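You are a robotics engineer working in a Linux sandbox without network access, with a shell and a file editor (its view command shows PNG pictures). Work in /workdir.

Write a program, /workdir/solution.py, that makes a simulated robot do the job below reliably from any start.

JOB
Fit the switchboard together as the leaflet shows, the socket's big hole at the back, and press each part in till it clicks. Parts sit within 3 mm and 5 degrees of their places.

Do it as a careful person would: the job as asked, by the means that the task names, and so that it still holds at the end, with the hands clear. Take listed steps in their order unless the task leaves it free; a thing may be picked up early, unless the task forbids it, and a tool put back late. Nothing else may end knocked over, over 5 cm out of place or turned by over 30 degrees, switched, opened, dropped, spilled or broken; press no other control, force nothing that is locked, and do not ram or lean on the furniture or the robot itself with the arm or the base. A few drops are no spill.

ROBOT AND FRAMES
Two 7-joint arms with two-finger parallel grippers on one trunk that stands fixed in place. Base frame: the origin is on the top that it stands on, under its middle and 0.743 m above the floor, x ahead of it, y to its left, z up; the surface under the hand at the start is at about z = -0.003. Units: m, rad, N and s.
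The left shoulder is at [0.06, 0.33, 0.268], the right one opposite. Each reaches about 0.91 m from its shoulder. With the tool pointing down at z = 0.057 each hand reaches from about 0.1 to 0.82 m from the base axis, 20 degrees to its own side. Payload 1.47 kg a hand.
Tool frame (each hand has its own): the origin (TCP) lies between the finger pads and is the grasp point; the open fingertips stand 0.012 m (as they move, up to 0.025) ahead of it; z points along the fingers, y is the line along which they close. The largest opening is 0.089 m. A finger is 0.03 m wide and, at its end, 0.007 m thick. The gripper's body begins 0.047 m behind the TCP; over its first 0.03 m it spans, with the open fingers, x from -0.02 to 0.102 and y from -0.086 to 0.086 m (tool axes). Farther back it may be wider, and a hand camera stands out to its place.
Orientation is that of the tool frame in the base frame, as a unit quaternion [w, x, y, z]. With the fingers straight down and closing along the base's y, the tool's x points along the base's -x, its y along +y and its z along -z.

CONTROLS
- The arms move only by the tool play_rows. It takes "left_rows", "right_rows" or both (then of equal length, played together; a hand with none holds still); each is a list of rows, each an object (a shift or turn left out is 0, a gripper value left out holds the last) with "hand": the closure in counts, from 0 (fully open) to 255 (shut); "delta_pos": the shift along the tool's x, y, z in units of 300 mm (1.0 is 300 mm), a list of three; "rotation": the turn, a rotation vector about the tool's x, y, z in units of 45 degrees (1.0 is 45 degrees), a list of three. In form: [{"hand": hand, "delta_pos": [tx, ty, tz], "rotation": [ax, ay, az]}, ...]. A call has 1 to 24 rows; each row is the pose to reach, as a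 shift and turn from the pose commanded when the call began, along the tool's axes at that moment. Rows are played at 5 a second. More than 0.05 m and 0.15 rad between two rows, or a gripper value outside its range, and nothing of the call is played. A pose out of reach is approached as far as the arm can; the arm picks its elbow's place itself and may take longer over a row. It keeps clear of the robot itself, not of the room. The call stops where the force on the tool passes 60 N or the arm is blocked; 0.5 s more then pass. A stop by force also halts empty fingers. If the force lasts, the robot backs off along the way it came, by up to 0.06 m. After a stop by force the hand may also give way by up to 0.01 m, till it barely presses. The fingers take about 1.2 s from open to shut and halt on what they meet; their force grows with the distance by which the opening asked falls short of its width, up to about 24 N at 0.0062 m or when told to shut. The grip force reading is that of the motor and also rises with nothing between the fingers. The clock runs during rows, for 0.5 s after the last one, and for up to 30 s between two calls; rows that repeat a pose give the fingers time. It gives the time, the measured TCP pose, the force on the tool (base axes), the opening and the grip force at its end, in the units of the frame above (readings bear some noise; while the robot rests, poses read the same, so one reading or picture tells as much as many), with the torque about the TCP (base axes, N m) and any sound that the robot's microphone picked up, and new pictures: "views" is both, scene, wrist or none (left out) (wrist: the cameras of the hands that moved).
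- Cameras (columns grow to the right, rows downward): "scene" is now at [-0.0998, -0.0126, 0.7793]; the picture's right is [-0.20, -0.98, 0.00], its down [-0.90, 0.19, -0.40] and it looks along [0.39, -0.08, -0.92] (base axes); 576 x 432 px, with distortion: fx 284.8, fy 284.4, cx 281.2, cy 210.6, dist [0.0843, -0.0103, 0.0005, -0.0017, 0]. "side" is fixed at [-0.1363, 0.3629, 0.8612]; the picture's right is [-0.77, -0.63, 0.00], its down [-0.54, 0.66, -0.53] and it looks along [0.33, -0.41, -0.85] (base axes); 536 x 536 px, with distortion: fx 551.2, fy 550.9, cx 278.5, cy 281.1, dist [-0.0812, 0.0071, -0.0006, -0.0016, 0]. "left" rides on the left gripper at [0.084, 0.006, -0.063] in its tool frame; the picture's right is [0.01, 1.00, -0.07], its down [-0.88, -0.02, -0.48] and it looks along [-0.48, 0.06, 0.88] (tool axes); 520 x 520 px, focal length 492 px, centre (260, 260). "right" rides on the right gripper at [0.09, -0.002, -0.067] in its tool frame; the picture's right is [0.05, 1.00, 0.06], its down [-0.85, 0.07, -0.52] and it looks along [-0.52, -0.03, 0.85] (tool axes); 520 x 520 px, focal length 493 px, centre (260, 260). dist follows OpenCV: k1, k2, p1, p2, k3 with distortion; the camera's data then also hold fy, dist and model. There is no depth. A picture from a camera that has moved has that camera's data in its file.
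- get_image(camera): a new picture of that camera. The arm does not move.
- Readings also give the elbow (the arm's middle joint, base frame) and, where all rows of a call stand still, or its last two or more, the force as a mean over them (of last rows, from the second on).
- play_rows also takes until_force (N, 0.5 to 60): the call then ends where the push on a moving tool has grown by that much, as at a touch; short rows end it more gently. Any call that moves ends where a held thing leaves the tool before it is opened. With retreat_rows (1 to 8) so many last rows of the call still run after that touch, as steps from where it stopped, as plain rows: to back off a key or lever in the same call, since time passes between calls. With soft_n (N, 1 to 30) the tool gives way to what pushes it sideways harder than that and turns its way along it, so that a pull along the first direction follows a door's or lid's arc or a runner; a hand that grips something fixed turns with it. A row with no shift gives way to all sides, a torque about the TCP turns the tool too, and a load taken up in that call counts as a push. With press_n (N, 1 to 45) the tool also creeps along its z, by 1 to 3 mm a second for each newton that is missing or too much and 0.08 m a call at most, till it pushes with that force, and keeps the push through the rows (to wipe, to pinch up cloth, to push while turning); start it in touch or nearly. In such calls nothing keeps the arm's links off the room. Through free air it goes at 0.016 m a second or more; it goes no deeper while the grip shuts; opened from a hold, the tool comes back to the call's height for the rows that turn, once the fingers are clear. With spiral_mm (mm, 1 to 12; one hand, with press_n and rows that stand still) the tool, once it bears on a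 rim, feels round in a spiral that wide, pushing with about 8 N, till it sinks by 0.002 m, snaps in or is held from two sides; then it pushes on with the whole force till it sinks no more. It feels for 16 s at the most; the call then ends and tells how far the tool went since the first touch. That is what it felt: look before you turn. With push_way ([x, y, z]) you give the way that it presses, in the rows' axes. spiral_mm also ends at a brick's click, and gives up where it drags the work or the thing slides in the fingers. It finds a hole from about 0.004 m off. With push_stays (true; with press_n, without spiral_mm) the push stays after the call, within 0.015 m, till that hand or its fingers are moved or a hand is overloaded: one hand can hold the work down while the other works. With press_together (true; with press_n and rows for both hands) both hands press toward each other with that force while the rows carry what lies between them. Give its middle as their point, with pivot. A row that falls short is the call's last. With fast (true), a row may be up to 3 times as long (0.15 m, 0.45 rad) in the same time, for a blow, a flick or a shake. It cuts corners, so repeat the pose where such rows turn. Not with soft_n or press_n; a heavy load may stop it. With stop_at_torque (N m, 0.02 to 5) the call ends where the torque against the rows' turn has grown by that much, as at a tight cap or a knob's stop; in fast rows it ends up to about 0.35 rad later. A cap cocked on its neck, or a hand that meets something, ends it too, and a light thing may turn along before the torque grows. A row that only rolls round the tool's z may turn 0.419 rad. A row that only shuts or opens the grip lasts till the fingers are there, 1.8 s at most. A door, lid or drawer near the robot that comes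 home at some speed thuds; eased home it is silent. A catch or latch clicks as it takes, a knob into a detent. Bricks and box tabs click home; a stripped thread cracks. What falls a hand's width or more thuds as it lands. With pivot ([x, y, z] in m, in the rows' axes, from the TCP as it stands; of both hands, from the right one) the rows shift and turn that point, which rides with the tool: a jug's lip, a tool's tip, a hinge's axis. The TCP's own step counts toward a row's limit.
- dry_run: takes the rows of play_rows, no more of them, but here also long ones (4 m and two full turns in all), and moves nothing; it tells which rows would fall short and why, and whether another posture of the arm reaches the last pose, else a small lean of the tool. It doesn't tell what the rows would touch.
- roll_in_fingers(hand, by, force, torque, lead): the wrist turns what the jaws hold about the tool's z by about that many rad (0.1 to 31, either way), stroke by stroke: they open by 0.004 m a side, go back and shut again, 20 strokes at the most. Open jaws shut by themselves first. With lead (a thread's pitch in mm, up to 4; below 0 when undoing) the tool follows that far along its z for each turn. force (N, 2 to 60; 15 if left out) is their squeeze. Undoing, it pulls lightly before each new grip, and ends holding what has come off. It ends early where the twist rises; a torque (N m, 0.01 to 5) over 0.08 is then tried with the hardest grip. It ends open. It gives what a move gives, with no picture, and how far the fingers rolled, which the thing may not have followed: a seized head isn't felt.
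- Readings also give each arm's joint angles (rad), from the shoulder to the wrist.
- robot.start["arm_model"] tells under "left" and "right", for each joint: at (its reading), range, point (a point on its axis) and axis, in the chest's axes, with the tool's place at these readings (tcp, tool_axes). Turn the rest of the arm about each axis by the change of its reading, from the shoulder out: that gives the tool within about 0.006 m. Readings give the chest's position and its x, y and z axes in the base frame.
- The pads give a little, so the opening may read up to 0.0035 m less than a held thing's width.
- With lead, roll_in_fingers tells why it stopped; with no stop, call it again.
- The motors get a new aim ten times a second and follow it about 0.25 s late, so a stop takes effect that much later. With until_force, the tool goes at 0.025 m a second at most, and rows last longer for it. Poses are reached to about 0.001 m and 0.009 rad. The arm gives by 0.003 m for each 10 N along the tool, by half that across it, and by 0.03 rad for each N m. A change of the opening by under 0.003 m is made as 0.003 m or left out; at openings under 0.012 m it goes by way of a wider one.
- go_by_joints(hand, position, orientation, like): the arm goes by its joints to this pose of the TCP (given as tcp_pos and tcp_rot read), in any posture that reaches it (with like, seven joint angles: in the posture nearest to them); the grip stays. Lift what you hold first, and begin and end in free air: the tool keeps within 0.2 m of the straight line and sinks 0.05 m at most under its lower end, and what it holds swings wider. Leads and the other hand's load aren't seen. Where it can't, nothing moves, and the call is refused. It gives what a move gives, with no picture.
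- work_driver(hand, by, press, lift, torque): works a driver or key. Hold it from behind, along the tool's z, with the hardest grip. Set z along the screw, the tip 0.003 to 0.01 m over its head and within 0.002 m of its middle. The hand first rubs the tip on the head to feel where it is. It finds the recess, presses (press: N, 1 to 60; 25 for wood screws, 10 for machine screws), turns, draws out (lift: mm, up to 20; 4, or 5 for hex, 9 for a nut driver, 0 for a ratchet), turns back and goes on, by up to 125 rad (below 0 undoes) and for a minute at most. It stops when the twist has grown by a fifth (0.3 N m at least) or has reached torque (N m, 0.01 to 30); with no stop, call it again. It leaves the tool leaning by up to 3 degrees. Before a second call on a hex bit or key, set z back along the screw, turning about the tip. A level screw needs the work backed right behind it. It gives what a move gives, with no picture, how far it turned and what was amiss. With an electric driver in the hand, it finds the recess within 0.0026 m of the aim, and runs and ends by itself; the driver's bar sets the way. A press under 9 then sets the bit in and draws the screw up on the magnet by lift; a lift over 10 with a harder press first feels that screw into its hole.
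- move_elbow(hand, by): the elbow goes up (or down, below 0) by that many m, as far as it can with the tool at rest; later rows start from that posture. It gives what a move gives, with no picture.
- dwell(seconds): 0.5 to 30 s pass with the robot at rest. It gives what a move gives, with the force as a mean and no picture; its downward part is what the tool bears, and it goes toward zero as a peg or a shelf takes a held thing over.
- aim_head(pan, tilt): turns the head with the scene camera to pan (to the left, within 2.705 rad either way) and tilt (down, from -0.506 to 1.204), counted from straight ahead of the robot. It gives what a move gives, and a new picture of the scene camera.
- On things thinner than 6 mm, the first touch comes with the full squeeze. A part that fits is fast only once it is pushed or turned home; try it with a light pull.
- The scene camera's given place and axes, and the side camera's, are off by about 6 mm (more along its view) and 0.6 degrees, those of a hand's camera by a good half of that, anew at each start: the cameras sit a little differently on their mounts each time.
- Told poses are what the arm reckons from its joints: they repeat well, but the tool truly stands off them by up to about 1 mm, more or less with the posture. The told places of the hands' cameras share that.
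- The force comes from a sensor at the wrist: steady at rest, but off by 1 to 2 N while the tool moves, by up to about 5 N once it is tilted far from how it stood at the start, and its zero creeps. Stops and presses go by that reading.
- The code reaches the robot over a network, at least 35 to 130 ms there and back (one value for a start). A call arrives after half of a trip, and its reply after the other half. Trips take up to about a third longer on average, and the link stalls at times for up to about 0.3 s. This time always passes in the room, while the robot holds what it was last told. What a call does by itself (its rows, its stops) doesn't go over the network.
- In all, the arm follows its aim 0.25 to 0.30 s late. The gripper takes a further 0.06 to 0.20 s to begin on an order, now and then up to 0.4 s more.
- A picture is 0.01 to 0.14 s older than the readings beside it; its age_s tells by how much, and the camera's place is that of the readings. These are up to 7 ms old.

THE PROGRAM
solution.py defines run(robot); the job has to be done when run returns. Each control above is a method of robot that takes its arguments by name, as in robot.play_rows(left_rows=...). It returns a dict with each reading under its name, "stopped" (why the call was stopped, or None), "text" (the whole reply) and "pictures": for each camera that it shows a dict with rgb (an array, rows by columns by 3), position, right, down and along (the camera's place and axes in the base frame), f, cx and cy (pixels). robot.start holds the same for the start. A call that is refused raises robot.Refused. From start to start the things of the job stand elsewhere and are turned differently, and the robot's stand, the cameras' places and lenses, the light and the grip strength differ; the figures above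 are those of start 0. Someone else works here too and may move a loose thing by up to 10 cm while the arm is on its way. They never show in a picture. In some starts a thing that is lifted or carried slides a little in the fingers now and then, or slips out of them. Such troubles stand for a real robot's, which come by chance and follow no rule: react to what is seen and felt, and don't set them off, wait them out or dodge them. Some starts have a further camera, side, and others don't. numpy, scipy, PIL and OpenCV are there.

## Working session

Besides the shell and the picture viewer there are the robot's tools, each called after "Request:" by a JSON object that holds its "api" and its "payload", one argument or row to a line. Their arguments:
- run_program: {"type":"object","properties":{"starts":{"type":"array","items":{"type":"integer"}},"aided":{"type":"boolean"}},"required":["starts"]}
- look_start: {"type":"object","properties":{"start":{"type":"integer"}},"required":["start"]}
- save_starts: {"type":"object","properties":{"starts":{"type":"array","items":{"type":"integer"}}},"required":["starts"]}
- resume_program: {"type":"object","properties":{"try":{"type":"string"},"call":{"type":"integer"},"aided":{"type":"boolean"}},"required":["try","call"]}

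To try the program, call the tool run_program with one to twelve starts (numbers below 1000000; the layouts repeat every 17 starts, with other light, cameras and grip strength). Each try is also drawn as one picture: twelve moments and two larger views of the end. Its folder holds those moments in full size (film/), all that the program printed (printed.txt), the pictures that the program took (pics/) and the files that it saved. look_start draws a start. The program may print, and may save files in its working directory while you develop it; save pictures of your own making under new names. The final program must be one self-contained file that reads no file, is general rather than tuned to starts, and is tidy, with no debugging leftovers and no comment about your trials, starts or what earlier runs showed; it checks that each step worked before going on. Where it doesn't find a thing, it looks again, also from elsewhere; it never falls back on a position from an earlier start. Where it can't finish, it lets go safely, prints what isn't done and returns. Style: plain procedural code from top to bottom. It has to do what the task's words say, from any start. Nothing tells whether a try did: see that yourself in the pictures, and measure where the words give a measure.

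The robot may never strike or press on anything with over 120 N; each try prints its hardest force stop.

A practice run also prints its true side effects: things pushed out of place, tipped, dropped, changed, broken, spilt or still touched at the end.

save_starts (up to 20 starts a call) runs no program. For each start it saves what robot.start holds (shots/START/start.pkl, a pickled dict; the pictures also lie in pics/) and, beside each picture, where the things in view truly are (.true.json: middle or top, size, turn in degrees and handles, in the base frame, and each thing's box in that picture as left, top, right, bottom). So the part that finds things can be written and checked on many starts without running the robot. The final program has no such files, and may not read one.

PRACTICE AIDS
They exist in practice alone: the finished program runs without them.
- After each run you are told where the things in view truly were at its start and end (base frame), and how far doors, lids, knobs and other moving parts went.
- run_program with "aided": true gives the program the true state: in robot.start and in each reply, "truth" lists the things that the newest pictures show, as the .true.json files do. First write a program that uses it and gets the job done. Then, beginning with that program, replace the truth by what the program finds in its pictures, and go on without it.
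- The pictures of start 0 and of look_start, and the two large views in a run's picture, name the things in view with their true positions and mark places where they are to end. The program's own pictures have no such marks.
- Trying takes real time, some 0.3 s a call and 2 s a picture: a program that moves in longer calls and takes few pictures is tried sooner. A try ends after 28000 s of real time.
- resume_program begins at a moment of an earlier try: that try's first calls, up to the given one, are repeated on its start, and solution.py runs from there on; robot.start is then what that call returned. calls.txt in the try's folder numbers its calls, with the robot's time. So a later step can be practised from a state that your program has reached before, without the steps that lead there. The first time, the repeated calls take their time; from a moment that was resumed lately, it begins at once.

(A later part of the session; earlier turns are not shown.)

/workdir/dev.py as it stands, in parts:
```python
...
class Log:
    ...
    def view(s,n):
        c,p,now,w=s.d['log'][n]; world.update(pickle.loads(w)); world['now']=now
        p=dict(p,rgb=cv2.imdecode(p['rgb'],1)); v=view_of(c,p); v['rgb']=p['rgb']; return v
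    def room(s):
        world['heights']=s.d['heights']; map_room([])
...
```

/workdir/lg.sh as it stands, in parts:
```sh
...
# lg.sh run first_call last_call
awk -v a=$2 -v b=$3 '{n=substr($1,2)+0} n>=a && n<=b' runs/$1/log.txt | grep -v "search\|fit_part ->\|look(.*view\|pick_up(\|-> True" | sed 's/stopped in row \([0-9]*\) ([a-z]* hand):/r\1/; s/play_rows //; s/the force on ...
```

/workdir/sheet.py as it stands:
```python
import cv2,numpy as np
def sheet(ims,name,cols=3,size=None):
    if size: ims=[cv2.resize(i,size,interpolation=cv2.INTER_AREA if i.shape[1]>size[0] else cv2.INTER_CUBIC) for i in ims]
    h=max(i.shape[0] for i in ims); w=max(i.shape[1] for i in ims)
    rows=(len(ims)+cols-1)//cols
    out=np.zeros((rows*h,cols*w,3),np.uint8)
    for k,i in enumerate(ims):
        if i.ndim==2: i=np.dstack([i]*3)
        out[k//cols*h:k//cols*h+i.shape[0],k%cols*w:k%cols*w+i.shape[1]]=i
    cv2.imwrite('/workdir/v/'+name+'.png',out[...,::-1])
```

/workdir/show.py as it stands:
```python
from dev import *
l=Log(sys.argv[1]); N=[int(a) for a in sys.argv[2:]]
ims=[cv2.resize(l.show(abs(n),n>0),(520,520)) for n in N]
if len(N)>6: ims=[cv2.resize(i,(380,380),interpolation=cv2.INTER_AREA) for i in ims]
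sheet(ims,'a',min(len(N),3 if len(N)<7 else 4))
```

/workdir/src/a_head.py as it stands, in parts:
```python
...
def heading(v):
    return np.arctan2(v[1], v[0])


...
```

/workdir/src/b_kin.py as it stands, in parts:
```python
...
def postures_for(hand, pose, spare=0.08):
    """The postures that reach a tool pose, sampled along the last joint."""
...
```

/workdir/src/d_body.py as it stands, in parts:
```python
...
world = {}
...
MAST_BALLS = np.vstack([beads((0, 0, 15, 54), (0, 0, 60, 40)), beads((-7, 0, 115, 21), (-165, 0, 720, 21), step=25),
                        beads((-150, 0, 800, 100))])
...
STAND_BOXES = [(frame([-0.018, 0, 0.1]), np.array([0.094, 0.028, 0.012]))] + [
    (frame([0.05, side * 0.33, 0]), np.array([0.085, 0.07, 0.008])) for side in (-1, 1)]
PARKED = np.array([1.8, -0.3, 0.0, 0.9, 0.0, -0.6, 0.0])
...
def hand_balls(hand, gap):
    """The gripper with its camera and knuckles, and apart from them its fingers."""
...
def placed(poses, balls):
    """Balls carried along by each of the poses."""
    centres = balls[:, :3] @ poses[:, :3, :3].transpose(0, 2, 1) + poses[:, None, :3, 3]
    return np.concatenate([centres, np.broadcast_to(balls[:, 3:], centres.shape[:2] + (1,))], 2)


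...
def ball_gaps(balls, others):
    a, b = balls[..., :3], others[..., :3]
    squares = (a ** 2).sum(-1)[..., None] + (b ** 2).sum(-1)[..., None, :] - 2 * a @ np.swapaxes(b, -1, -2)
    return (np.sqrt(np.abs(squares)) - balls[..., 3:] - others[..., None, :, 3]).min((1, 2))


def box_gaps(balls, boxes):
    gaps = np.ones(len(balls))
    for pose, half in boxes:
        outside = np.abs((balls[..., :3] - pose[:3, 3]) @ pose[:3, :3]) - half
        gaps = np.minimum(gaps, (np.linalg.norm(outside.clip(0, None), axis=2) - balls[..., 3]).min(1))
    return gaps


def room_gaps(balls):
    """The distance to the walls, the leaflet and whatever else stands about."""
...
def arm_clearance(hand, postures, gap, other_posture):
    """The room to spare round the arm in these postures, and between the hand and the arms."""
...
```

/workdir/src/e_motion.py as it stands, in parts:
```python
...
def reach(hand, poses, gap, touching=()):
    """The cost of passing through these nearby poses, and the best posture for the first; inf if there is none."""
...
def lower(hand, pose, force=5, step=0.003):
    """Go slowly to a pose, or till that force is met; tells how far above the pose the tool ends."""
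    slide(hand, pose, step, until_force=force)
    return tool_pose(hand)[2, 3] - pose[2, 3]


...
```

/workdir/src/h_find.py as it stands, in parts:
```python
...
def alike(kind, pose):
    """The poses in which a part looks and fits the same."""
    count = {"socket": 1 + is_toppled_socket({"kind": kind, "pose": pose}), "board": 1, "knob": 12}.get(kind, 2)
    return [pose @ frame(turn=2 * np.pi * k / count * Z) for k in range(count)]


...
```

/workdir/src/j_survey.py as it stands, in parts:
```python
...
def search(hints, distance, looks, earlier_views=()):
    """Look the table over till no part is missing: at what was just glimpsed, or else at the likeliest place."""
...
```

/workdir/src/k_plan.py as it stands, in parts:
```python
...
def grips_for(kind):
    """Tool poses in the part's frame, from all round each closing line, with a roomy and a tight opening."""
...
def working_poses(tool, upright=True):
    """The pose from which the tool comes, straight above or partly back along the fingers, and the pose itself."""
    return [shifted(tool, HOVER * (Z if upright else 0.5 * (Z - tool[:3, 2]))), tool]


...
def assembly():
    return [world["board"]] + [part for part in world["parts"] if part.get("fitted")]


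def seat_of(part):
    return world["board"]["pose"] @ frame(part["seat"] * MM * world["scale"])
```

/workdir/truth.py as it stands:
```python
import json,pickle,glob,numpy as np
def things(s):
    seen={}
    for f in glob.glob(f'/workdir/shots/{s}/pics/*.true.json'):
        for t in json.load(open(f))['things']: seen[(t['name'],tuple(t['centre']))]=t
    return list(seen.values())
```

```bash
cd /workdir && export OMP_NUM_THREADS=1 && cat > t64.py <<'EOF'
from dev import *
import dev
lg=Log('036_start110'); v=lg.view(71); lg.room()
part=[p for p in world['parts'] if p['kind']=='cover'][0]
print('board',world['board']['pose'][:3,3],np.degrees(heading(world['board']['pose'][:,0])), 'cover',None if part['pose'] is None else part['pose'][:3,3])
seat=seat_of(part)
for pose in alike('cover',seat):
    for g in grips_for('cover'):
        T=pose@g['tool']; h=g['hand']; gap=g['opening']; rows=[]
        if gap>0.07: continue
        for P in working_poses(T):
            bulk,fing=(placed(P[None],b) for b in hand_balls(h,gap)); whole=np.concatenate([bulk,fing],1); Q=postures_for(h,P)
            rows.append([box_gaps(whole,STAND_BOXES)[0]-.005,ball_gaps(whole,MAST_BALLS)[0]-.005,room_gaps(whole)[0]-.005,arm_clearance(h,Q,gap,PARKED).max() if len(Q) else -1])
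        print(h,T[:3,3].round(3),round(np.degrees(heading(T[:,0]))),round(gap*1000),(np.array(rows)*1000).round().clip(-99,99).astype(int).tolist(), reach(h,working_poses(T),gap,[part]+assembly())[0])
EOF
python t64.py; grep -n "fit_part(cover" -A14 runs/036_start110/log.txt | cut -c1-170
```

```text
board [ 0.1484 -0.0254 -0.0078] -105.28372961142047 cover None
left [ 0.148 -0.025  0.048] -105 66 [[14, 58, 99, 65], [-12, 37, 99, 65]] inf
left [ 0.148 -0.025  0.048] 75 66 [[14, 58, 99, 65], [-12, 37, 99, 65]] inf
right [ 0.148 -0.025  0.048] -105 66 [[14, 58, 99, 65], [-12, 37, 99, 63]] inf
right [ 0.148 -0.025  0.048] 75 66 [[14, 58, 99, 65], [-12, 37, 99, 63]] inf
left [ 0.139 -0.059  0.048] -105 66 [[13, 58, 99, 65], [-3, 38, 99, 65]] inf
left [ 0.139 -0.059  0.048] 75 66 [[13, 58, 99, 65], [-3, 38, 99, 65]] inf
right [ 0.139 -0.059  0.048] -105 66 [[13, 58, 99, 65], [-3, 38, 99, 65]] inf
right [ 0.139 -0.059  0.048] 75 66 [[13, 58, 99, 65], [-3, 38, 99, 65]] inf
left [ 0.148 -0.025  0.048] 75 66 [[14, 58, 99, 65], [-12, 37, 99, 65]] inf
left [ 0.148 -0.025  0.048] -105 66 [[14, 58, 99, 65], [-12, 37, 99, 65]] inf
right [ 0.148 -0.025  0.048] 75 66 [[14, 58, 99, 65], [-12, 37, 99, 63]] inf
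right [ 0.148 -0.025  0.048] -105 66 [[14, 58, 99, 65], [-12, 37, 99, 63]] inf
left [0.158 0.008 0.048] 75 66 [[21, 69, 99, 65], [-2, 48, 99, 65]] inf
left [0.158 0.008 0.048] -105 66 [[21, 69, 99, 65], [-2, 48, 99, 65]] inf
right [0.158 0.008 0.048] 75 66 [[21, 69, 99, 63], [-2, 48, 99, 65]] inf
right [0.158 0.008 0.048] -105 66 [[21, 69, 99, 63], [-2, 48, 99, 65]] inf
left [ 0.148 -0.025  0.048] 75 66 [[14, 58, 99, 65], [-12, 37, 99, 65]] inf
left [ 0.148 -0.025  0.048] -105 66 [[14, 58, 99, 65], [-12, 37, 99, 65]] inf
right [ 0.148 -0.025  0.048] 75 66 [[14, 58, 99, 65], [-12, 37, 99, 63]] inf
right [ 0.148 -0.025  0.048] -105 66 [[14, 58, 99, 65], [-12, 37, 99, 63]] inf
left [0.158 0.008 0.048] 75 66 [[21, 69, 99, 65], [-2, 48, 99, 65]] inf
left [0.158 0.008 0.048] -105 66 [[21, 69, 99, 65], [-2, 48, 99, 65]] inf
right [0.158 0.008 0.048] 75 66 [[21, 69, 99, 63], [-2, 48, 99, 65]] inf
right [0.158 0.008 0.048] -105 66 [[21, 69, 99, 63], [-2, 48, 99, 65]] inf
left [ 0.148 -0.025  0.048] -105 66 [[14, 58, 99, 65], [-12, 37, 99, 65]] inf
left [ 0.148 -0.025  0.048] 75 66 [[14, 58, 99, 65], [-12, 37, 99, 65]] inf
right [ 0.148 -0.025  0.048] -105 66 [[14, 58, 99, 65], [-12, 37, 99, 63]] inf
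right [ 0.148 -0.025  0.048] 75 66 [[14, 58, 99, 65], [-12, 37, 99, 63]] inf
left [ 0.139 -0.059  0.048] -105 66 [[13, 58, 99, 65], [-3, 38, 99, 65]] inf
left [ 0.139 -0.059  0.048] 75 66 [[13, 58, 99, 65], [-3, 38, 99, 65]] inf
right [ 0.139 -0.059  0.048] -105 66 [[13, 58, 99, 65], [-3, 38, 99, 65]] inf
right [ 0.139 -0.059  0.048] 75 66 [[13, 58, 99, 65], [-3, 38, 99, 65]] inf
328:[444 878] fit_part(cover)
329-[444 878]   search({}, 0.3000, 5)
330-[448 885]     look([ 0.32  -0.09  -0.008], 0.3000, [4]) -> view71
331-[448 885]     adopt cov:[ 0.328 -0.102]/0.77/0
332-[448 885]   search -> True
333-[448 885]   next_move(cover, [ 0.1484 -0.0254  0.025 ]) -> None
334-[448 885]   fish_out(cover)
335-[451 894]     lower(left, [ 0.3281 -0.1022  0.016 ]) -> -0.0001
336-[455 902]     ! play_rows {'until_force': 5} stopped in row 19 (left hand): the force on the to  [0.2705, -0.1409, 0.0168] [-0.1, -0.5, -0.3] 0.0578 
337-[455 902]     lower(left, [ 0.2708 -0.14   -0.0082]) -> 0.0250
338-[457 905]   fish_out -> True
339-[457 905]   search({}, 0.3000, 5)
340-[461 909]     look([ 0.26  -0.13  -0.008], 0.3000, [4]) -> view72
341-[461 909]     track v72 knob 1 m0.95 mm [-0.   0.1 -0. ] deg [ 0.   0.  -0.1] 
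342-[461 909]     adopt cov:[ 0.27 -0.14]/0.74/0
```

```bash
cd /workdir && cat t8.py truth.py exp_truth.py; ls shots | wc -l; ls runs | wc -l; ls runs/036_start110
```

```text
from dev import *
for s in range(17):
    r=Fake(); r.start=pickle.load(open(f'shots/{s}/start.pkl','rb')); begin(r)
    try: from_truth(things(s),True)
    except IndexError: print(s,'no board'); continue
    out=[]
    for p in world['parts'][1:]:
        t=time.time(); m=next_move(p,seat_of(p)); dt=time.time()-t
        ln=lambda T:round(np.degrees(np.arctan2((T@m['grip']['tool'])[2,0],-(T@m['grip']['tool'])[2,2])))
        o=p['kind'][:3]+(f" {m['grip']['hand'][0]}{2-m['seats']} {ln(m['from'])}/{ln(m['to'])}" if m else f' NONE')
        p['pose']=seat_of(p); p['fitted']=True
        pl=next((lean for lean in (0, 0.35, -0.35, 0.65, -0.52, 0.9) if min(reach(h,working_poses(P),LOOKING_GAP,assembly())[0] for h in HANDS for P in pressing_poses(p,lean))<np.inf),'NOPRESS')
        out.append(o+(f' P{pl}' if pl else '')+(' %.0fs'%dt if dt>5 else ''))
    print(s,' | '.join(out))
import json,pickle,glob,numpy as np
def things(s):
    seen={}
    for f in glob.glob(f'/workdir/shots/{s}/pics/*.true.json'):
        for t in json.load(open(f))['things']: seen[(t['name'],tuple(t['centre']))]=t
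    return list(seen.values())
KIND={'switchboard back':'board','socket module':'socket','switch module':'switch','pilot light module':'pilot light','dimmer module':'dimmer','cover plate':'cover','dimmer knob':'knob'}
def true_pose(t):
    k=KIND[t['name']]; c=SHAPES[k]['corners']*world['scale']
    return frame(t['centre'],np.radians(t['yaw'])*Z)@frame(turn=-np.radians(82.75 if t['tilt']==83 else t['tilt'])*Y)@frame(-(c.min(0)+c.max(0))/2)
def from_truth(T,tall=False):
    b=[t for t in T if t['name']=='switchboard back'][0]
    world['scale']=b['size'][0]/.19; world['table']=b['foot_top_z'][0]
    P=[dict(kind=KIND[t['name']],pose=true_pose(t)) for t in T if t['name'] in KIND]
    for p in P: p['pose']=shifted(p['pose'],(world['table']-carry(p['pose'],SHAPES[p['kind']]['corners']*world['scale'])[:,2].min())*Z)
    world['board']=[p for p in P if p['kind']=='board'][0]; world['parts']=[world['board']]
    for k,s in STEPS:
        c=[p for p in P if p['kind']==k and 'seat' not in p]
        if c: c[0]['seat']=s; world['parts'].append(c[0])
    G=np.stack(np.meshgrid(*[np.arange(n) for n in ROOM_CELLS],indexing='ij'),-1)*ROOM_CELL+ROOM_CORNER
    occ=np.zeros(ROOM_CELLS,bool); occ[0,0,0]=True; world['walls']=[]
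    for t in T:
        if t['name'] in KIND: continue
        F=frame(t['centre'],np.radians(t['yaw'])*Z); s=np.array(t['size']); L=carry(inverse(F),G)
        if 'leaflet' in t['name']:
            sg=np.sign(carry(inverse(F),world['board']['pose'][:3,3])[1])
            occ|=(abs(L)<s/2).all(-1)&(L[...,2]+s[2]/2<(s[1]/2-sg*L[...,1])*2.05)
            n=-sg*F[:2,1]
            if 'switch' in t['name']: world['walls'].append((n,n@F[:2,3]+s[1]/2))
        else:
            h=t['foot_top_z'][1]
            if 45<t['tilt']<135: s=np.array(sorted(s,key=lambda a:-abs(a-(h-t['foot_top_z'][0])))); s=np.array([.1,.1,0])
            occ|=(abs(L[...,:2])<s[:2]/2).all(-1)&(G[...,2]<(.22 if tall else h))
    world['room']=ndimage.distance_transform_edt(~occ)*ROOM_CELL-ROOM_CELL/2
60
168
calls.txt
film
film.png
log.pkl
log.txt
pics
printed.txt
solution.py
```

```bash
cd /workdir && grep -n "fit_part(pilot" runs/036_start111/log.txt; awk '/fit_part\(pilot/{f=1} f' runs/036_start111/log.txt | grep -v "search\|look(.*view\|-> True" | sed 's/stopped in row \([0-9]*\) ([a-z]* hand):/r\1/; s/play_rows //; s/the force on the to*/F/; s/  */ /g; s/until_force/uf/' | cut -c1-140 | head -120
```

```text
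138:[180 392] fit_part(pilot light)
[180 392] fit_part(pilot light)
[184 398] adopt pil:[ 0.15 -0.129]/0.81/82
[184 398] next_move(pilot light, [ 0.3938 -0.2965 0.0065]) -> move(right n1 w43 lean -28/55 to [ 0.394 -0.296])
[184 398] pick_up(pilot light, move(right n1 w43 lean -28/55 to [ 0.394 -0.296]))
[185 401] travel(right, [-2.469 0.683 -2.224 2.949 -2.765 -0.375 0.63 ]) -> False
[185 401] work_at(right, [-2.469 0.683 -2.224 2.949 -2.765 -0.375 0.63 ], 0.0627) -> False
[185 401] pick_up -> False
[185 401] find_board()
[189 413] track v31 board 4 m0.94 mm [-0. -0. -0.] deg [0. 0. 0.] 
[189 413] find_board -> view31
[192 419] adopt pil:[ 0.15 -0.129]/0.78/82
[192 419] next_move(pilot light, [ 0.3937 -0.2968 0.0063]) -> move(left n2 w43 lean 0/0 to [ 0.29 -0.16])
[192 419] pick_up(pilot light, move(left n2 w43 lean 0/0 to [ 0.29 -0.16]))
[201 438] track v33 pilot light 1 m0.84 mm [ 0.5 -0.5 -0.5] deg [-0. -0. -0.1] 
[203 443] lower(left, [ 0.1405 -0.1346 0.0218]) -> 0.0003
[205 446] set_down(left, [ 0.29 -0.16 0.0028])
[207 449] ! go_by_joints {} stopped (left hand): the held thing left the tool; [0.2352, -0.1354, 0.0849] [2.1, 0.8, -0.7] 0.0308 
[208 451] carry_over(left, [1], False) -> None
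[208 451] set_down -> False
[210 454] find_board()
[214 459] track v34 board 4 m0.85 mm [0. 0. 0.1] deg [0. 0. 0.] 
[214 459] find_board -> view34
[217 465] adopt pil:None
[220 468] adopt pil:[ 0.167 -0.066]/0.79/82
[220 468] next_move(pilot light, [ 0.3939 -0.2968 0.0067]) -> move(left n1 w43 lean -28/55 to [ 0.394 -0.297])
[220 468] pick_up(pilot light, move(left n1 w43 lean -28/55 to [ 0.394 -0.297]))
[224 476] track v37 pilot light 1 m0.84 mm [ 0.4 -0.3 -0.2] deg [ 0. 0. -0.3] 
[226 480] lower(left, [ 0.1655 -0.0848 0.0257]) -> -0.0004
[228 484] insert(left, [ 0.3939 -0.2968 0.0067])
[232 489] track v38 pilot light 1 m0.81 mm [-1.3 0.1 1.6] deg [0.1 0.5 0. ] 
[232 489] track v38 board 4 m0.86 mm [-0.2 0.3 -0.3] deg [0. 0. 0.6] 
[234 496] ! {'uf': 5} r17 F [0.3914, -0.2785, 0.0596] [0.0, 0.7, 1.3] 0.0428 
[234 496] lower(left, [ 0.3911 -0.2783 0.0473]) -> 0.0123
[235 499] lower(left, [ 0.3911 -0.2783 0.0473], 20, 0.0010) -> 0.0100
[235 499] feel_in(left, [ 0.3911 -0.2783 0.0473], pilot light) -> 0.0100
[237 503] press_home(pilot light, 3)
[242 509] track v39 board 4 m0.80 mm [-0.4 -0.5 -0.1] deg [ 0. 0. -0.6] 
[242 509] track v39 pilot light 1 m0.59 mm [-0.8 2.7 -9.3] deg [-3.5 -8.9 0.1] 
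[242 509] height_in_seat(view39, pilot light) -> 0.0010
[245 516] ! {'uf': 5} r7 F [0.3925, -0.2914, 0.0727] [0.2, -0.1, 0.0] 0.0161 
[245 516] lower(left, [ 0.3925 -0.2911 0.062 ], 5, 0.0020) -> 0.0107
[246 520] bear 16 [0.6 0. 7.3] F [-0. 0. 16.] gap 16.1 
[247 522] bear 26 [0.5 0.2 7.2] F [-2. 0. 25.] gap 16.8 
[248 525] ! {} r9 F [0.3895, -0.2867, 0.0567] [-0.7, 2.7, 0.5] 0.0163 
[248 525] bear 35 [ 4.7 2.4 -8.3] F [3. 0. 0.] gap 16.3 Fl passed its limit at 60 N
[249 526] bear 0 [-1.1 -0.9 -6.9] F [3. 0. 1.] gap 16.1 
[250 528] push_in(left, [ 0.3925 -0.2911 0.065 ], 3) -> False
[250 528] press_home -> False
[250 528] find_board()
[254 533] track v40 board 4 m0.83 mm [ 0. -0. -0.1] deg [0. 0. 0.] 
[254 533] find_board -> view40
[254 533] look_in_seat(view40, pilot light)
[254 533] look_in_seat -> None
[257 539] adopt pil:None
[260 542] adopt pil:None
[263 546] track v43 cover 1 m0.92 mm [ 0.3 0.8 -0.1] deg [0. 0. 0.1] 
[263 546] adopt pil:None
[266 551] track v44 knob 1 m0.98 mm [ 0.2 -0.2 -0. ] deg [0. 0. 0.] 
[266 551] adopt pil:None
[274 566] track v45 knob 1 m0.97 mm [ 0.3 0.2 -0. ] deg [ 0. 0. -0.] 
[274 566] adopt pil:None
[274 566] find_askew(pilot light)
[289 585] stray_cloud 5 0.88 [ 0.389 -0.269 0.006] tilt 1
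[289 585] next_move(pilot light, [ 0.3923 -0.2931 0.0058]) -> move(right n1 w43 lean 1/0 to [ 0.392 -0.293])
[289 585] pick_up(pilot light, move(right n1 w43 lean 1/0 to [ 0.392 -0.293]))
[293 602] track v51 pilot light 1 m0.78 mm [ 0.4 0.3 -1.3] deg [ 0.3 1.1 -0. ] 
[295 607] lower(right, [ 0.3879 -0.2617 0.0413]) -> -0.0003
[297 610] pick_up -> False
[299 613] find_board()
[303 618] track v52 board 4 m0.90 mm [-0. -0. -0.] deg [0. 0. 0.] 
[303 618] find_board -> view52
[303 618] look_in_seat(view52, pilot light)
[303 618] look_in_seat -> None
[306 623] adopt pil:None
[309 628] track v54 knob 1 m0.98 mm [-0.1 0.2 -0. ] deg [0. 0. 0.] 
[309 628] adopt pil:None
[312 632] adopt pil:None
[315 637] track v56 dimmer 1 m0.91 mm [-0.4 0.4 0. ] deg [0. 0. 0.2] 
[315 637] adopt pil:None
[318 641] adopt pil:None
[318 641] find_askew(pilot light)
[333 664] stray_cloud 5 0.87 [ 0.383 -0.258 0.006] tilt 0
[333 664] next_move(pilot light, [ 0.3865 -0.2822 0.0057]) -> move(right n1 w43 lean 0/0 to [ 0.387 -0.282])
[333 664] pick_up(pilot light, move(right n1 w43 lean 0/0 to [ 0.387 -0.282]))
[337 698] track v63 pilot light 1 m0.80 mm [ 0.3 -0. -0.9] deg [0.3 2. 0. ] 
[339 703] lower(right, [ 0.3817 -0.2506 0.0416]) -> 0.0005
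[341 706] pick_up -> False
[343 708] find_board()
[347 713] track v64 board 4 m0.89 mm [-0. -0. 0.1] deg [0. 0. 0.] 
[347 713] find_board -> view64
[347 713] look_in_seat(view64, pilot light)
[347 713] look_in_seat -> None
[350 718] adopt pil:None
[353 722] adopt pil:None
[356 725] track v67 knob 1 m0.98 mm [ 0.1 -0.1 -0. ] deg [ 0. 0. -0.] 
[356 725] adopt pil:None
[359 729] adopt pil:None
[362 733] track v69 dimmer 1 m0.92 mm [-0.2 -0.2 0. ] deg [-0. -0. -0.] 
[362 733] adopt pil:None
[362 733] find_askew(pilot light)
[377 755] stray_cloud 5 0.88 [ 0.384 -0.245 0.039] tilt 89
[377 755] next_move(pilot light, [ 0.3871 -0.2709 0.0062]) -> move(right n2 w43 lean -7/0 to [ 0.29 -0.16])
[377 755] pick_up(pilot light, move(right n2 w43 lean -7/0 to [ 0.29 -0.16]))
[381 772] track v75 pilot light 1 m0.84 mm [ 0.4 -0.1 -0.2] deg [ 0. -0. -0.1] 
[383 777] lower(right, [ 0.3896 -0.2749 0.0543]) -> 0.0001
[385 784] set_down(right, [ 0.29 -0.16 0.0028])
[388 789] track v76 pilot light 1 m0.63 mm [ 1.2 -1.1 -2.2] deg [ 0.1 -3.9 -0.4] 
[390 792] ! {'uf': 4} r5 F [0.2778, -0.1386, 0.0578] [0.2, 0.7, -5.6] 0.0437 
[390 792] lower(right, [ 0.2774 -0.1374 0.0222], 4) -> 0.0356
[391 793] set_down -> False
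[391 793] set_down(right, [ 0.29 -0.16 0.0028], [ 0.29 -0.16 0.0028], [ 0.29 -0.16 0.0028])
[394 795] track v77 pilot light 1 m0.64 mm [ 0.1 -0.1 -3.8] deg [ 0.1 -7. 0.2] 
[396 798] ! {'uf': 4} r5 F [0.2797, -0.1425, 0.0557] [0.4, 0.7, -6.2] 0.0437 
[396 798] lower(right, [ 0.2784 -0.1392 0.0215], 4) -> 0.0342
[397 799] set_down -> False
[397 799] set_down(right, [ 0.39 -0.12 0.0028], [ 0.39 -0.12 0.0028], [ 0.39 -0.12 0.0028])
[400 802] track v78 pilot light 1 m0.68 mm [-0.7 0.5 -2. ] deg [ 0.8 -7.2 -0.6] 
[402 804] ! {'uf': 4} r2 F [0.3826, -0.1062, 0.0682] [0.2, 0.4, -5.5] 0.0437 
[402 804] lower(right, [ 0.3788 -0.1006 0.0226], 4) -> 0.0456
[403 805] set_down -> False
```

```bash
cd /workdir && export OMP_NUM_THREADS=1 && python show.py 036_start111 38 -39 -51 -75 && cat src/g_fit.py | head -120
```

```text
# ---------------------------------------------------------------- fitting shapes to edges in pictures

def corners_of(part):
    return carry(part["pose"], SHAPES[part["kind"]]["corners"] * size_of(part))


def outline_of(part):
    return carry(part["pose"], SHAPES[part["kind"]]["points"] * size_of(part))


def foot_of(part):
    corners = corners_of(part)
    return np.r_[part_box(part)[0][:2, 3], corners[:, 2].min()]


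def is_toppled_socket(part):
    """Which way round a socket is can be told for certain only while it stands upright."""
    return part["kind"] == "socket" and part["pose"][2, 2] < 0.9


def covered(parts, points, eye):
    """Which points the parts hide from the eye."""
    flags = np.zeros(len(points), bool)
    for part in parts:
        back = inverse(part["pose"])
        flags |= hidden(SHAPES[part["kind"]]["solids"], carry(back, points) / size_of(part),
                        carry(back, eye) / size_of(part))
    return flags


def in_gloom(points):
    """Which of the board's edge points lie dark on dark, in the corners of its bays."""
    x, y, z = np.abs(points).T
    return (x < 90) & (y < 25) & (z < BOARD_TOP - 0.1) & (np.abs(z - BAY_FLOOR - 0.05) > 0.01)


def edges_in(view, parts, others, span):
    """The parts' visible edge points, their shift across the edge in pixels for each m that they move,
    and the picture's contrast across the edge in half-pixel steps from -span to span."""
    eye, points, tangents = camera_pose(view)[:3, 3], [], []
    for part in parts:
        shape = SHAPES[part["kind"]]
        sightline = carry(inverse(part["pose"]), eye) / size_of(part) - shape["points"]
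        first, second = ((sightline * shape[face]).sum(1) > 0 for face in ("first", "second"))
        shown = ~shape["faint"] | (first != second)
        if is_toppled_socket(part):
            shown &= np.abs(shape["points"][:, :2]).max(1) > 0.015
        if part["kind"] == "board":
            shown &= ~in_gloom(shape["points"] / MM)
        points.append(carry(part["pose"], shape["points"][shown] * size_of(part)))
        tangents.append(shape["tangents"][shown] @ part["pose"][:3, :3].T)
    points, tangents = np.vstack(points), np.vstack(tangents)
    pixels, seen = sight(view, points)
    rates = np.stack([project(view, points + 1e-5 * axis)[0] - pixels for axis in (X, Y, Z)], 2) / 1e-5
    along = np.einsum("nij,nj->ni", rates, tangents)
    seen &= ~covered(list(parts) + list(others), points, eye) & (np.abs((unit(eye - points) * tangents).sum(1)) < 0.93)
    if seen.sum() < 20:
        return None
    points, pixels, rates, along = points[seen], pixels[seen], rates[seen], unit(along[seen])
    across = along[:, ::-1] * [1, -1]
    line = pixels[:, None] + np.arange(-2 * span - 1, 2 * span + 2)[:, None] / 2 * across[:, None]
    shades = sum(cv2.remap(view["shades"], (line + k * along[:, None]).astype(np.float32), None, cv2.INTER_CUBIC,
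                           borderMode=cv2.BORDER_REPLICATE) for k in (-1.5, 0, 1.5)) / 3
    contrast = np.linalg.norm(shades[:, 2:] - shades[:, :-2], axis=2) / np.sqrt(shades.mean((1, 2)))[:, None]
    return points, np.einsum("ni,nij->nj", across, rates), contrast


def crests(contrast):
    """The strength, from 0 to 1, of the edges that the contrast profiles cross."""
    crest = np.zeros_like(contrast)
    crest[:, 1:-1] = (contrast[:, 1:-1] >= contrast[:, :-2]) & (contrast[:, 1:-1] > contrast[:, 2:])
    return crest * contrast ** 2 / (contrast ** 2 + 0.05 ** 2)


def nearest_edges(contrast, span):
    """How many pixels off the likeliest edge lies on each profile, and the trust in it."""
    offsets = np.arange(-2 * span, 2 * span + 1) / 2
    strength = crests(contrast)
    rows, best = np.arange(len(contrast)), (strength * np.exp(-(offsets / span) ** 2))[:, 1:-1].argmax(1) + 1
    before, at, after = (contrast[rows, best + k] for k in (-1, 0, 1))
    miss = offsets[best] + (0.25 * (before - after) / np.minimum(before - 2 * at + after, -1e-6)).clip(-0.5, 0.5)
    return miss, strength[rows, best] / (1 + (3 * miss / span) ** 2)


def leverage(points, rates, pivot, axes):
    """The edges' shift for a body's shift along and turn about the axes, and for its growth."""
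    arms = points - pivot
    return np.c_[rates @ axes, np.cross(arms, rates) @ axes, (arms * rates).sum(1)]


def nudge(parts, pivot, axes, change):
    motion = frame(pivot + axes @ change[:3], axes @ change[3:6]) @ frame(-pivot)
    for part in parts:
        part["pose"] = motion @ shifted(part["pose"], change[6] * (part["pose"][:3, 3] - pivot))
        if "scale" in part:
            part["scale"] *= 1 + change[6]


def settle(views, parts, doubt, others, axes):
    """One try at a fit: a random search that narrows, then least squares."""
    parts, total = [dict(part) for part in parts], np.zeros(7)
    for width, span in ((1, 40), (0.5, 20), (0.25, 10), (0, 4), (0, 3), (0, 2), (0, 2)):
        edges = [found for found in (edges_in(view, parts, others, span) for view in views) if found]
        if not edges:
            return parts, 0.0
        points, rates, contrast = map(np.vstack, zip(*edges))
        pivot = foot_of(parts[0])
        levers = leverage(points, rates, pivot, axes) * doubt
        if width:
            trials = world["random"].normal(0, width, (1200, 7)) * np.linspace(0, 1.5, 1200)[:, None]
            some = np.linspace(0, len(points) - 1, min(len(points), 250)).astype(int)
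            blur = max(1.5, 0.25 * width * np.linalg.norm(levers, axis=1).mean())
            nearness = (ndimage.gaussian_filter1d(crests(contrast[some]), blur) * 2.5 * blur).clip(0, 1)
            steps = (2 * (trials @ levers[some].T + span)).round().astype(int).clip(0, 4 * span)
            merits = nearness[np.arange(len(some)), steps].mean(1) - 0.004 * ((trials + total) ** 2) @ (doubt > 0)
            change = trials[merits.argmax()]
        else:
            miss, trust = nearest_edges(contrast, span)
            weighted = levers.T * trust / span ** 2
            change = np.linalg.solve(weighted @ levers + np.eye(7), weighted @ miss - total)
```

View /workdir/v/a.png

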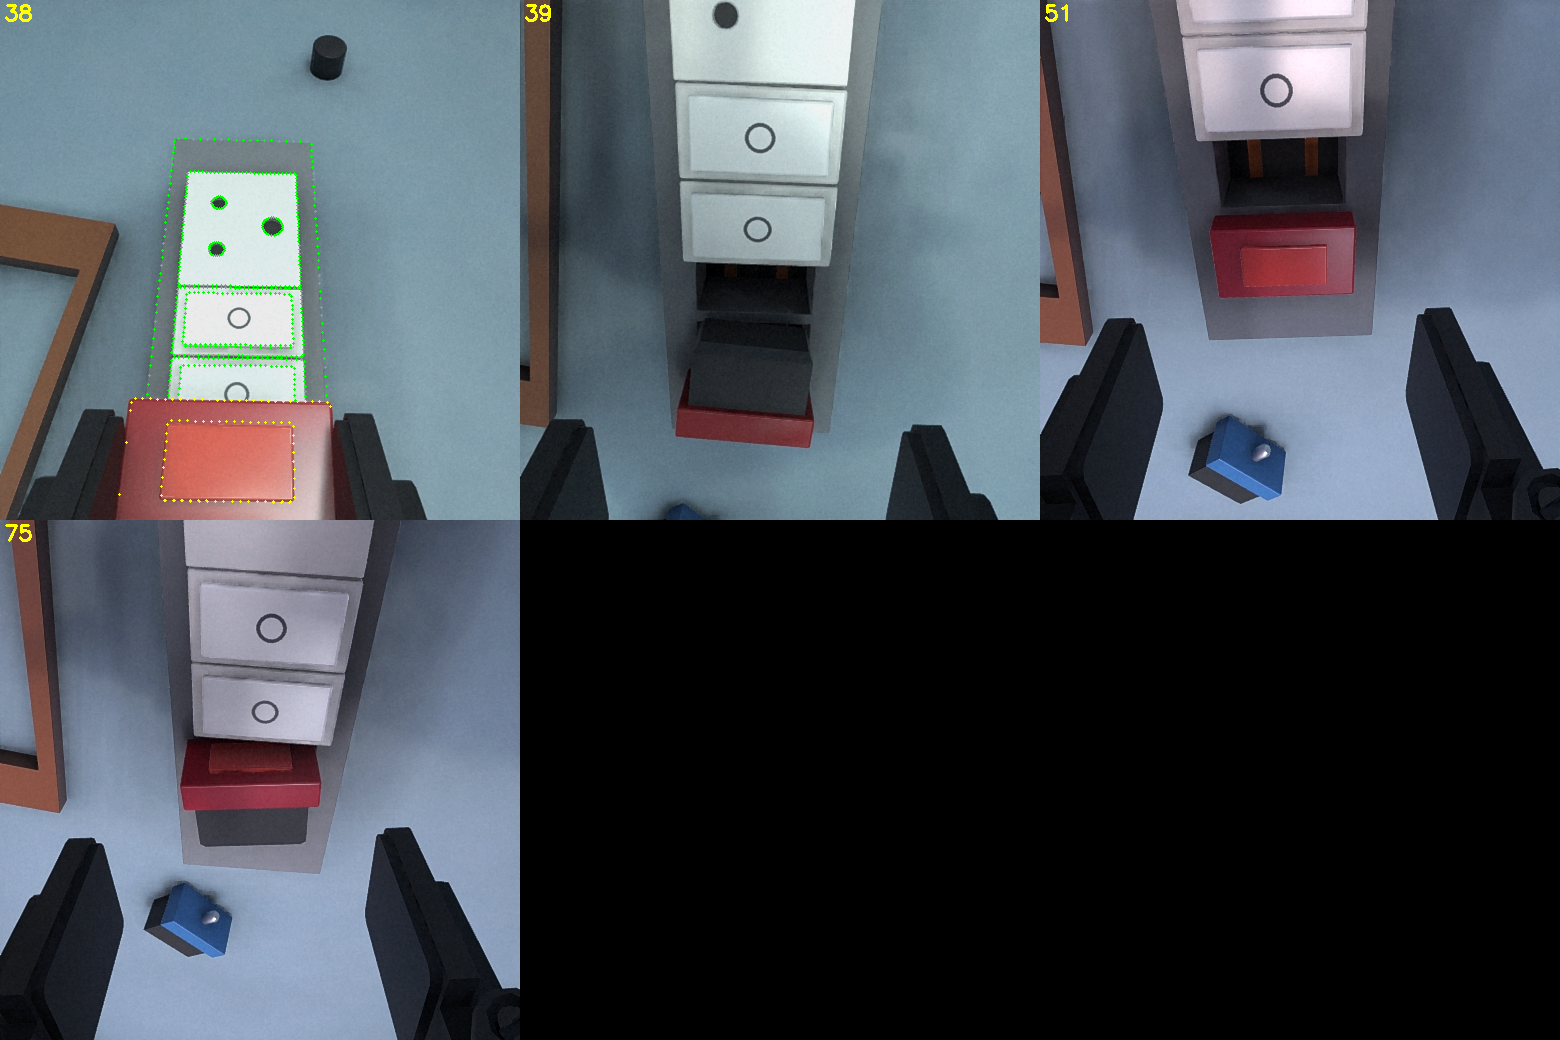

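```bash
cd /workdir && cat > t65.py <<'EOF'
import glob,re,numpy as np,collections
rows=collections.defaultdict(list); pushes=collections.defaultdict(list)
for f in sorted(glob.glob('runs/03[1-6]_start*/log.txt')):
    L=open(f).read().split('\n'); lean=None
    for i,l in enumerate(L):
        m=re.search(r'pick_up\((.*?), move\((\w+) n\d w(\d+) lean (-?\d+)/(-?\d+)',l)
        if m: lean=int(m[5]); w=int(m[3])
        m=re.search(r'feel_in\(.*\], (.*?)\) -> (\S+)',l)
        if m:
            lows=[float(x.split('-> ')[1]) for x in L[i-4:i] if ' lower(' in x and '0.0010) ' not in x]
            nxt=next((x for x in L[i+1:i+12] if 'height_in_seat' in x),None)
            rows[m[1]].append((f.split('/')[1],lean,w,round(1000*lows[-1],1),round(1000*float(m[2]),1),nxt.split('-> ')[1] if nxt else '-'))
        m=re.search(r'height_in_seat\(view\d+, (.*?)\) -> ([\d.]+)',l)
        if m:
            nx=next((x for x in L[i+1:i+4] if ' lower(' in x),None)
            mm=re.search(r' m([\d.]+) ',L[i-1])
            if nx: pushes[m[1]].append((f.split('/')[1],float(mm[1]),round(1000*float(m[2]),1),round(1000*float(nx.split('-> ')[1])-3-1000*float(m[2]),1)))
for k,r in rows.items():
    a=np.array([x[3:5] for x in r]); print(k,len(r),np.percentile(a,[0,5,50,95,100],axis=0).T.round(1).tolist())
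    print('   ',[x for x in r if x[4]>(8 if k not in('cover','knob') else 3) or x[5] in('None',)])
for k,r in pushes.items():
    a=np.array([x[1:] for x in r]); print(k,len(r),np.percentile(a,[0,5,50,95,100],axis=0).T.round(2).tolist(),[x for x in r if x[3]>3 or x[1]<0.65])
print(collections.Counter((x[1],x[2]>30) for k in('switch','pilot light','dimmer') for x in rows[k]))
EOF
python t65.py
```

```text
socket 60 [[3.3, 4.8, 6.2, 7.4, 8.3], [3.3, 4.8, 6.2, 7.4, 8.3]]
    [('032_start79', 0, 48, 8.3, 8.3, '0.0016')]
switch 122 [[6.0, 7.1, 13.0, 15.0, 17.4], [4.9, 6.1, 7.8, 9.5, 17.4]]
    [('031_start53', 55, 40, 13.9, 9.0, '0.0090'), ('031_start62', -28, 41, 12.4, 9.1, '0.0091'), ('031_start68', -28, 42, 14.5, 8.4, '0.0086'), ('031_start68', 55, 42, 14.7, 8.8, '0.0100'), ('031_start70', 55, 40, 8.8, 8.8, '0.0088'), ('031_start71', -28, 40, 11.7, 8.1, '0.0096'), ('031_start72', -28, 42, 14.0, 8.3, '0.0080'), ('031_start72', -28, 42, 12.6, 8.6, '0.0077'), ('032_start74', 55, 41, 14.9, 8.1, '0.0074'), ('032_start75', -28, 42, 8.8, 8.8, '0.0091'), ('032_start75', 55, 42, 11.8, 9.7, '0.0111'), ('032_start76', 41, 41, 16.3, 11.2, '0.0098'), ('032_start77', 55, 43, 11.7, 9.5, '0.0094'), ('032_start77', -28, 43, 9.2, 9.2, '0.0092'), ('032_start78', -28, 39, 13.6, 8.1, '0.0090'), ('032_start79', -28, 41, 14.8, 9.2, '0.0091'), ('032_start79', -28, 41, 14.9, 8.7, '0.0090'), ('032_start80', 55, 40, 8.8, 8.8, '0.0094'), ('032_start80', 55, 40, 9.1, 9.1, '0.0096'), ('033_start85', -28, 42, 9.0, 9.0, '0.0087'), ('033_start85', 55, 42, 8.7, 8.7, '0.0091'), ('033_start86', 0, 41, 14.4, 8.5, '0.0088'), ('033_start87', 55, 40, 14.3, 9.0, '0.0087'), ('033_start87', 55, 40, 17.2, 17.2, '-'), ('033_start87', 55, 40, 17.4, 17.4, '0.0073'), ('033_start88', -28, 40, 14.6, 8.5, '0.0088'), ('033_start89',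 -28, 42, 8.1, 8.1, '0.0079'), ('033_start89', -28, 42, 8.4, 8.4, '0.0076'), ('033_start92', -28, 42, 14.7, 9.3, '0.0093'), ('033_start94', 55, 43, 14.1, 9.4, '0.0094'), ('033_start94', -28, 43, 15.6, 8.6, '0.0084'), ('033_start95', -28, 39, 13.3, 8.4, '0.0092'), ('033_start96', -28, 41, 10.8, 8.2, '0.0091'), ('034_start102', -28, 42, 8.2, 8.2, '0.0085'), ('034_start102', 55, 42, 8.4, 8.4, '0.0088'), ('034_start104', 55, 40, 8.1, 8.1, '0.0085'), ('034_start104', 55, 40, 9.5, 9.5, '0.0097'), ('034_start105', 0, 40, 10.6, 9.4, '0.0107'), ('034_start106', -28, 42, 15.8, 8.4, '0.0084'), ('036_start105', -28, 40, 10.7, 8.1, '0.0088'), ('036_start109', -28, 42, 13.3, 8.9, '0.0087'), ('036_start109', -28, 42, 11.7, 8.9, '0.0082'), ('036_start110', 41, 41, 13.5, 9.5, '0.0095'), ('036_start111', -28, 43, 14.1, 8.7, '0.0088'), ('036_start111', -28, 43, 13.3, 8.9, '0.0084'), ('036_start113', -28, 41, 12.8, 8.1, '0.0088'), ('036_start113', -28, 41, 13.8, 9.3, '0.0096'), ('036_start115', -28, 37, 8.2, 8.2, '0.0076')]
pilot light 65 [[3.9, 7.2, 12.6, 16.6, 18.4], [3.9, 5.5, 7.8, 16.4, 18.4]]
    [('031_start53', 0, 40, 13.4, 8.2, '0.0082'), ('031_start62', -28, 41, 9.0, 9.0, '0.0073'), ('031_start69', -28, 41, 8.6, 8.6, '0.0075'), ('031_start71', -28, 40, 14.2, 8.6, '0.0075'), ('031_start72', -28, 42, 14.4, 9.6, '0.0089'), ('032_start76', 0, 41, 13.3, 9.1, '0.0100'), ('032_start77', -28, 43, 9.6, 9.6, '0.0081'), ('032_start78', -28, 39, 14.2, 8.7, '0.0085'), ('032_start79', -28, 41, 14.7, 9.2, '0.0074'), ('032_start80', -28, 40, 11.4, 8.7, '0.0080'), ('032_start81', -28, 37, 16.7, 16.7, '-'), ('032_start81', -28, 37, 15.3, 15.3, '-'), ('032_start81', -28, 37, 18.4, 18.4, '0.0048'), ('032_start83', 55, 38, 8.5, 8.5, '0.0137'), ('033_start85', 55, 42, 9.0, 9.0, '0.0112'), ('033_start86',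 -28, 41, 12.4, 9.5, '0.0081'), ('033_start87', 0, 40, 12.8, 8.4, '0.0089'), ('033_start88', 0, 40, 18.0, 18.0, '-'), ('033_start88', 0, 40, 13.5, 8.7, '0.0099'), ('033_start89', -28, 42, 8.1, 8.1, '0.0066'), ('033_start94', -28, 43, 14.7, 9.0, '0.0075'), ('033_start95', -28, 39, 13.4, 8.6, '0.0087'), ('033_start96', -28, 41, 12.6, 8.2, '0.0075'), ('034_start102', 55, 42, 17.1, 17.1, '0.0106'), ('034_start103', -28, 41, 14.3, 8.2, '0.0068'), ('034_start108', -28, 41, 14.7, 8.7, '0.0071'), ('036_start109', -28, 42, 13.4, 9.2, '0.0074'), ('036_start111', 55, 43, 12.3, 10.0, '0.0010'), ('036_start113', -28, 41, 13.6, 9.8, '0.0085')]
dimmer 61 [[4.5, 7.6, 13.5, 15.1, 15.9], [4.5, 6.8, 8.2, 9.7, 15.9]]
    [('031_start53', -28, 40, 14.0, 8.2, '0.0078'), ('031_start62', -28, 41, 12.1, 8.3, '0.0086'), ('031_start68', -28, 42, 14.7, 8.3, '0.0094'), ('031_start72', -28, 42, 14.3, 9.2, '0.0082'), ('032_start73', -28, 39, 15.9, 15.9, '0.0086'), ('032_start73', -28, 39, 14.3, 8.2, '0.0086'), ('032_start75', 55, 42, 13.7, 9.7, '0.0072'), ('032_start76', -28, 41, 14.9, 8.8, '0.0087'), ('032_start77', -28, 43, 12.6, 9.7, '0.0096'), ('032_start79', -28, 41, 14.5, 8.4, '0.0086'), ('032_start81', -28, 37, 15.3, 15.3, '-'), ('032_start83', -28, 38, 14.3, 8.3, '0.0074'), ('033_start85', -28, 42, 8.6, 8.6, '0.0094'), ('033_start87', -28, 40, 14.9, 8.3, '0.0061'), ('033_start91', 55, 41, 15.9, 9.3, '0.0081'), ('033_start92', -28, 42, 15.1, 9.5, '0.0085'), ('033_start93', -28, 41, 8.8, 8.8, '0.0084'), ('033_start94', -28, 43, 14.5, 9.6, '0.0090'), ('033_start95', -28, 39, 13.5, 9.4, '0.0087'), ('033_start96', -28, 41, 11.7, 8.8, '0.0089'), ('034_start102', -28, 42, 8.4, 8.4, '0.0090'), ('034_start104', -28, 40, 8.4, 8.4, '0.0065'), ('034_start106', -28, 42, 14.5, 8.4, '0.0083'), ('036_start105',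 -28, 40, 12.1, 8.3, '0.0080'), ('036_start109', -28, 42, 13.2, 9.0, '0.0077'), ('036_start110', -28, 41, 12.6, 9.4, '0.0094'), ('036_start112', -28, 39, 13.8, 8.3, '0.0088'), ('036_start113', -28, 41, 11.6, 9.4, '0.0095'), ('036_start114', -28, 40, 8.4, 8.4, '0.0089'), ('036_start116', -28, 37, 13.7, 8.2, '0.0078'), ('036_start117', -28, 38, 14.0, 8.4, '0.0079')]
cover 61 [[0.5, 0.5, 1.2, 10.1, 10.4], [-1.6, -0.7, 0.8, 2.7, 8.9]]
    [('033_start85', 0, 59, 10.2, 4.8, 'None'), ('033_start86', 0, 57, 9.3, 8.9, '0'), ('034_start98', 0, 52, 8.8, 3.0, 'None'), ('034_start98', 0, 52, 8.8, 2.7, 'None'), ('036_start105', 0, 56, 8.6, -1.6, 'None')]
knob 58 [[0.1, 0.4, 1.1, 7.0, 8.7], [0.0, 0.3, 1.0, 1.8, 3.9]]
    [('036_start116', 0, 17, 3.9, 3.9, '-')]
socket 60 [[0.84, 0.87, 0.95, 0.98, 0.99], [0.9, 1.0, 1.4, 1.7, 2.0], [-1.2, -1.0, 0.15, 0.8, 0.9]] []
switch 125 [[0.59, 0.67, 0.82, 0.91, 0.95], [0.0, 5.64, 8.3, 9.6, 11.1], [-7.9, -3.78, -0.9, 0.58, 1.4]] [('033_start91', 0.63, 0.0, -3.4), ('033_start93', 0.59, 4.2, -6.8), ('033_start93', 0.61, 0.0, -2.7), ('033_start93', 0.6, 0.0, -3.1)]
pilot light 60 [[0.59, 0.71, 0.83, 0.9, 0.92], [1.0, 5.66, 7.5, 10.03, 13.7], [-10.8, -2.68, -0.1, 1.8, 6.7]] [('034_start102', 0.63, 10.6, -10.8), ('036_start111', 0.59, 1.0, 6.7)]
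dimmer 59 [[0.77, 0.79, 0.87, 0.92, 0.95], [6.1, 6.38, 8.0, 9.4, 9.6], [-7.3, -3.04, -0.7, 1.2, 3.3]] [('032_start75', 0.82, 7.2, 3.3)]
cover 51 [[0.68, 0.71, 0.91, 0.95, 0.95], [0.0, 0.0, 1.0, 1.3, 6.0], [-2.1, -0.5, 0.2, 1.4, 1.9]] []
knob 57 [[0.73, 0.76, 0.89, 0.94, 0.98], [0.0, 0.0, 0.0, 1.22, 2.0], [-1.4, 0.0, 1.2, 2.02, 2.9]] []
Counter({(-28, True): 168, (55, True): 57, (0, True): 19, (41, True): 3, (14, True): 1})
```

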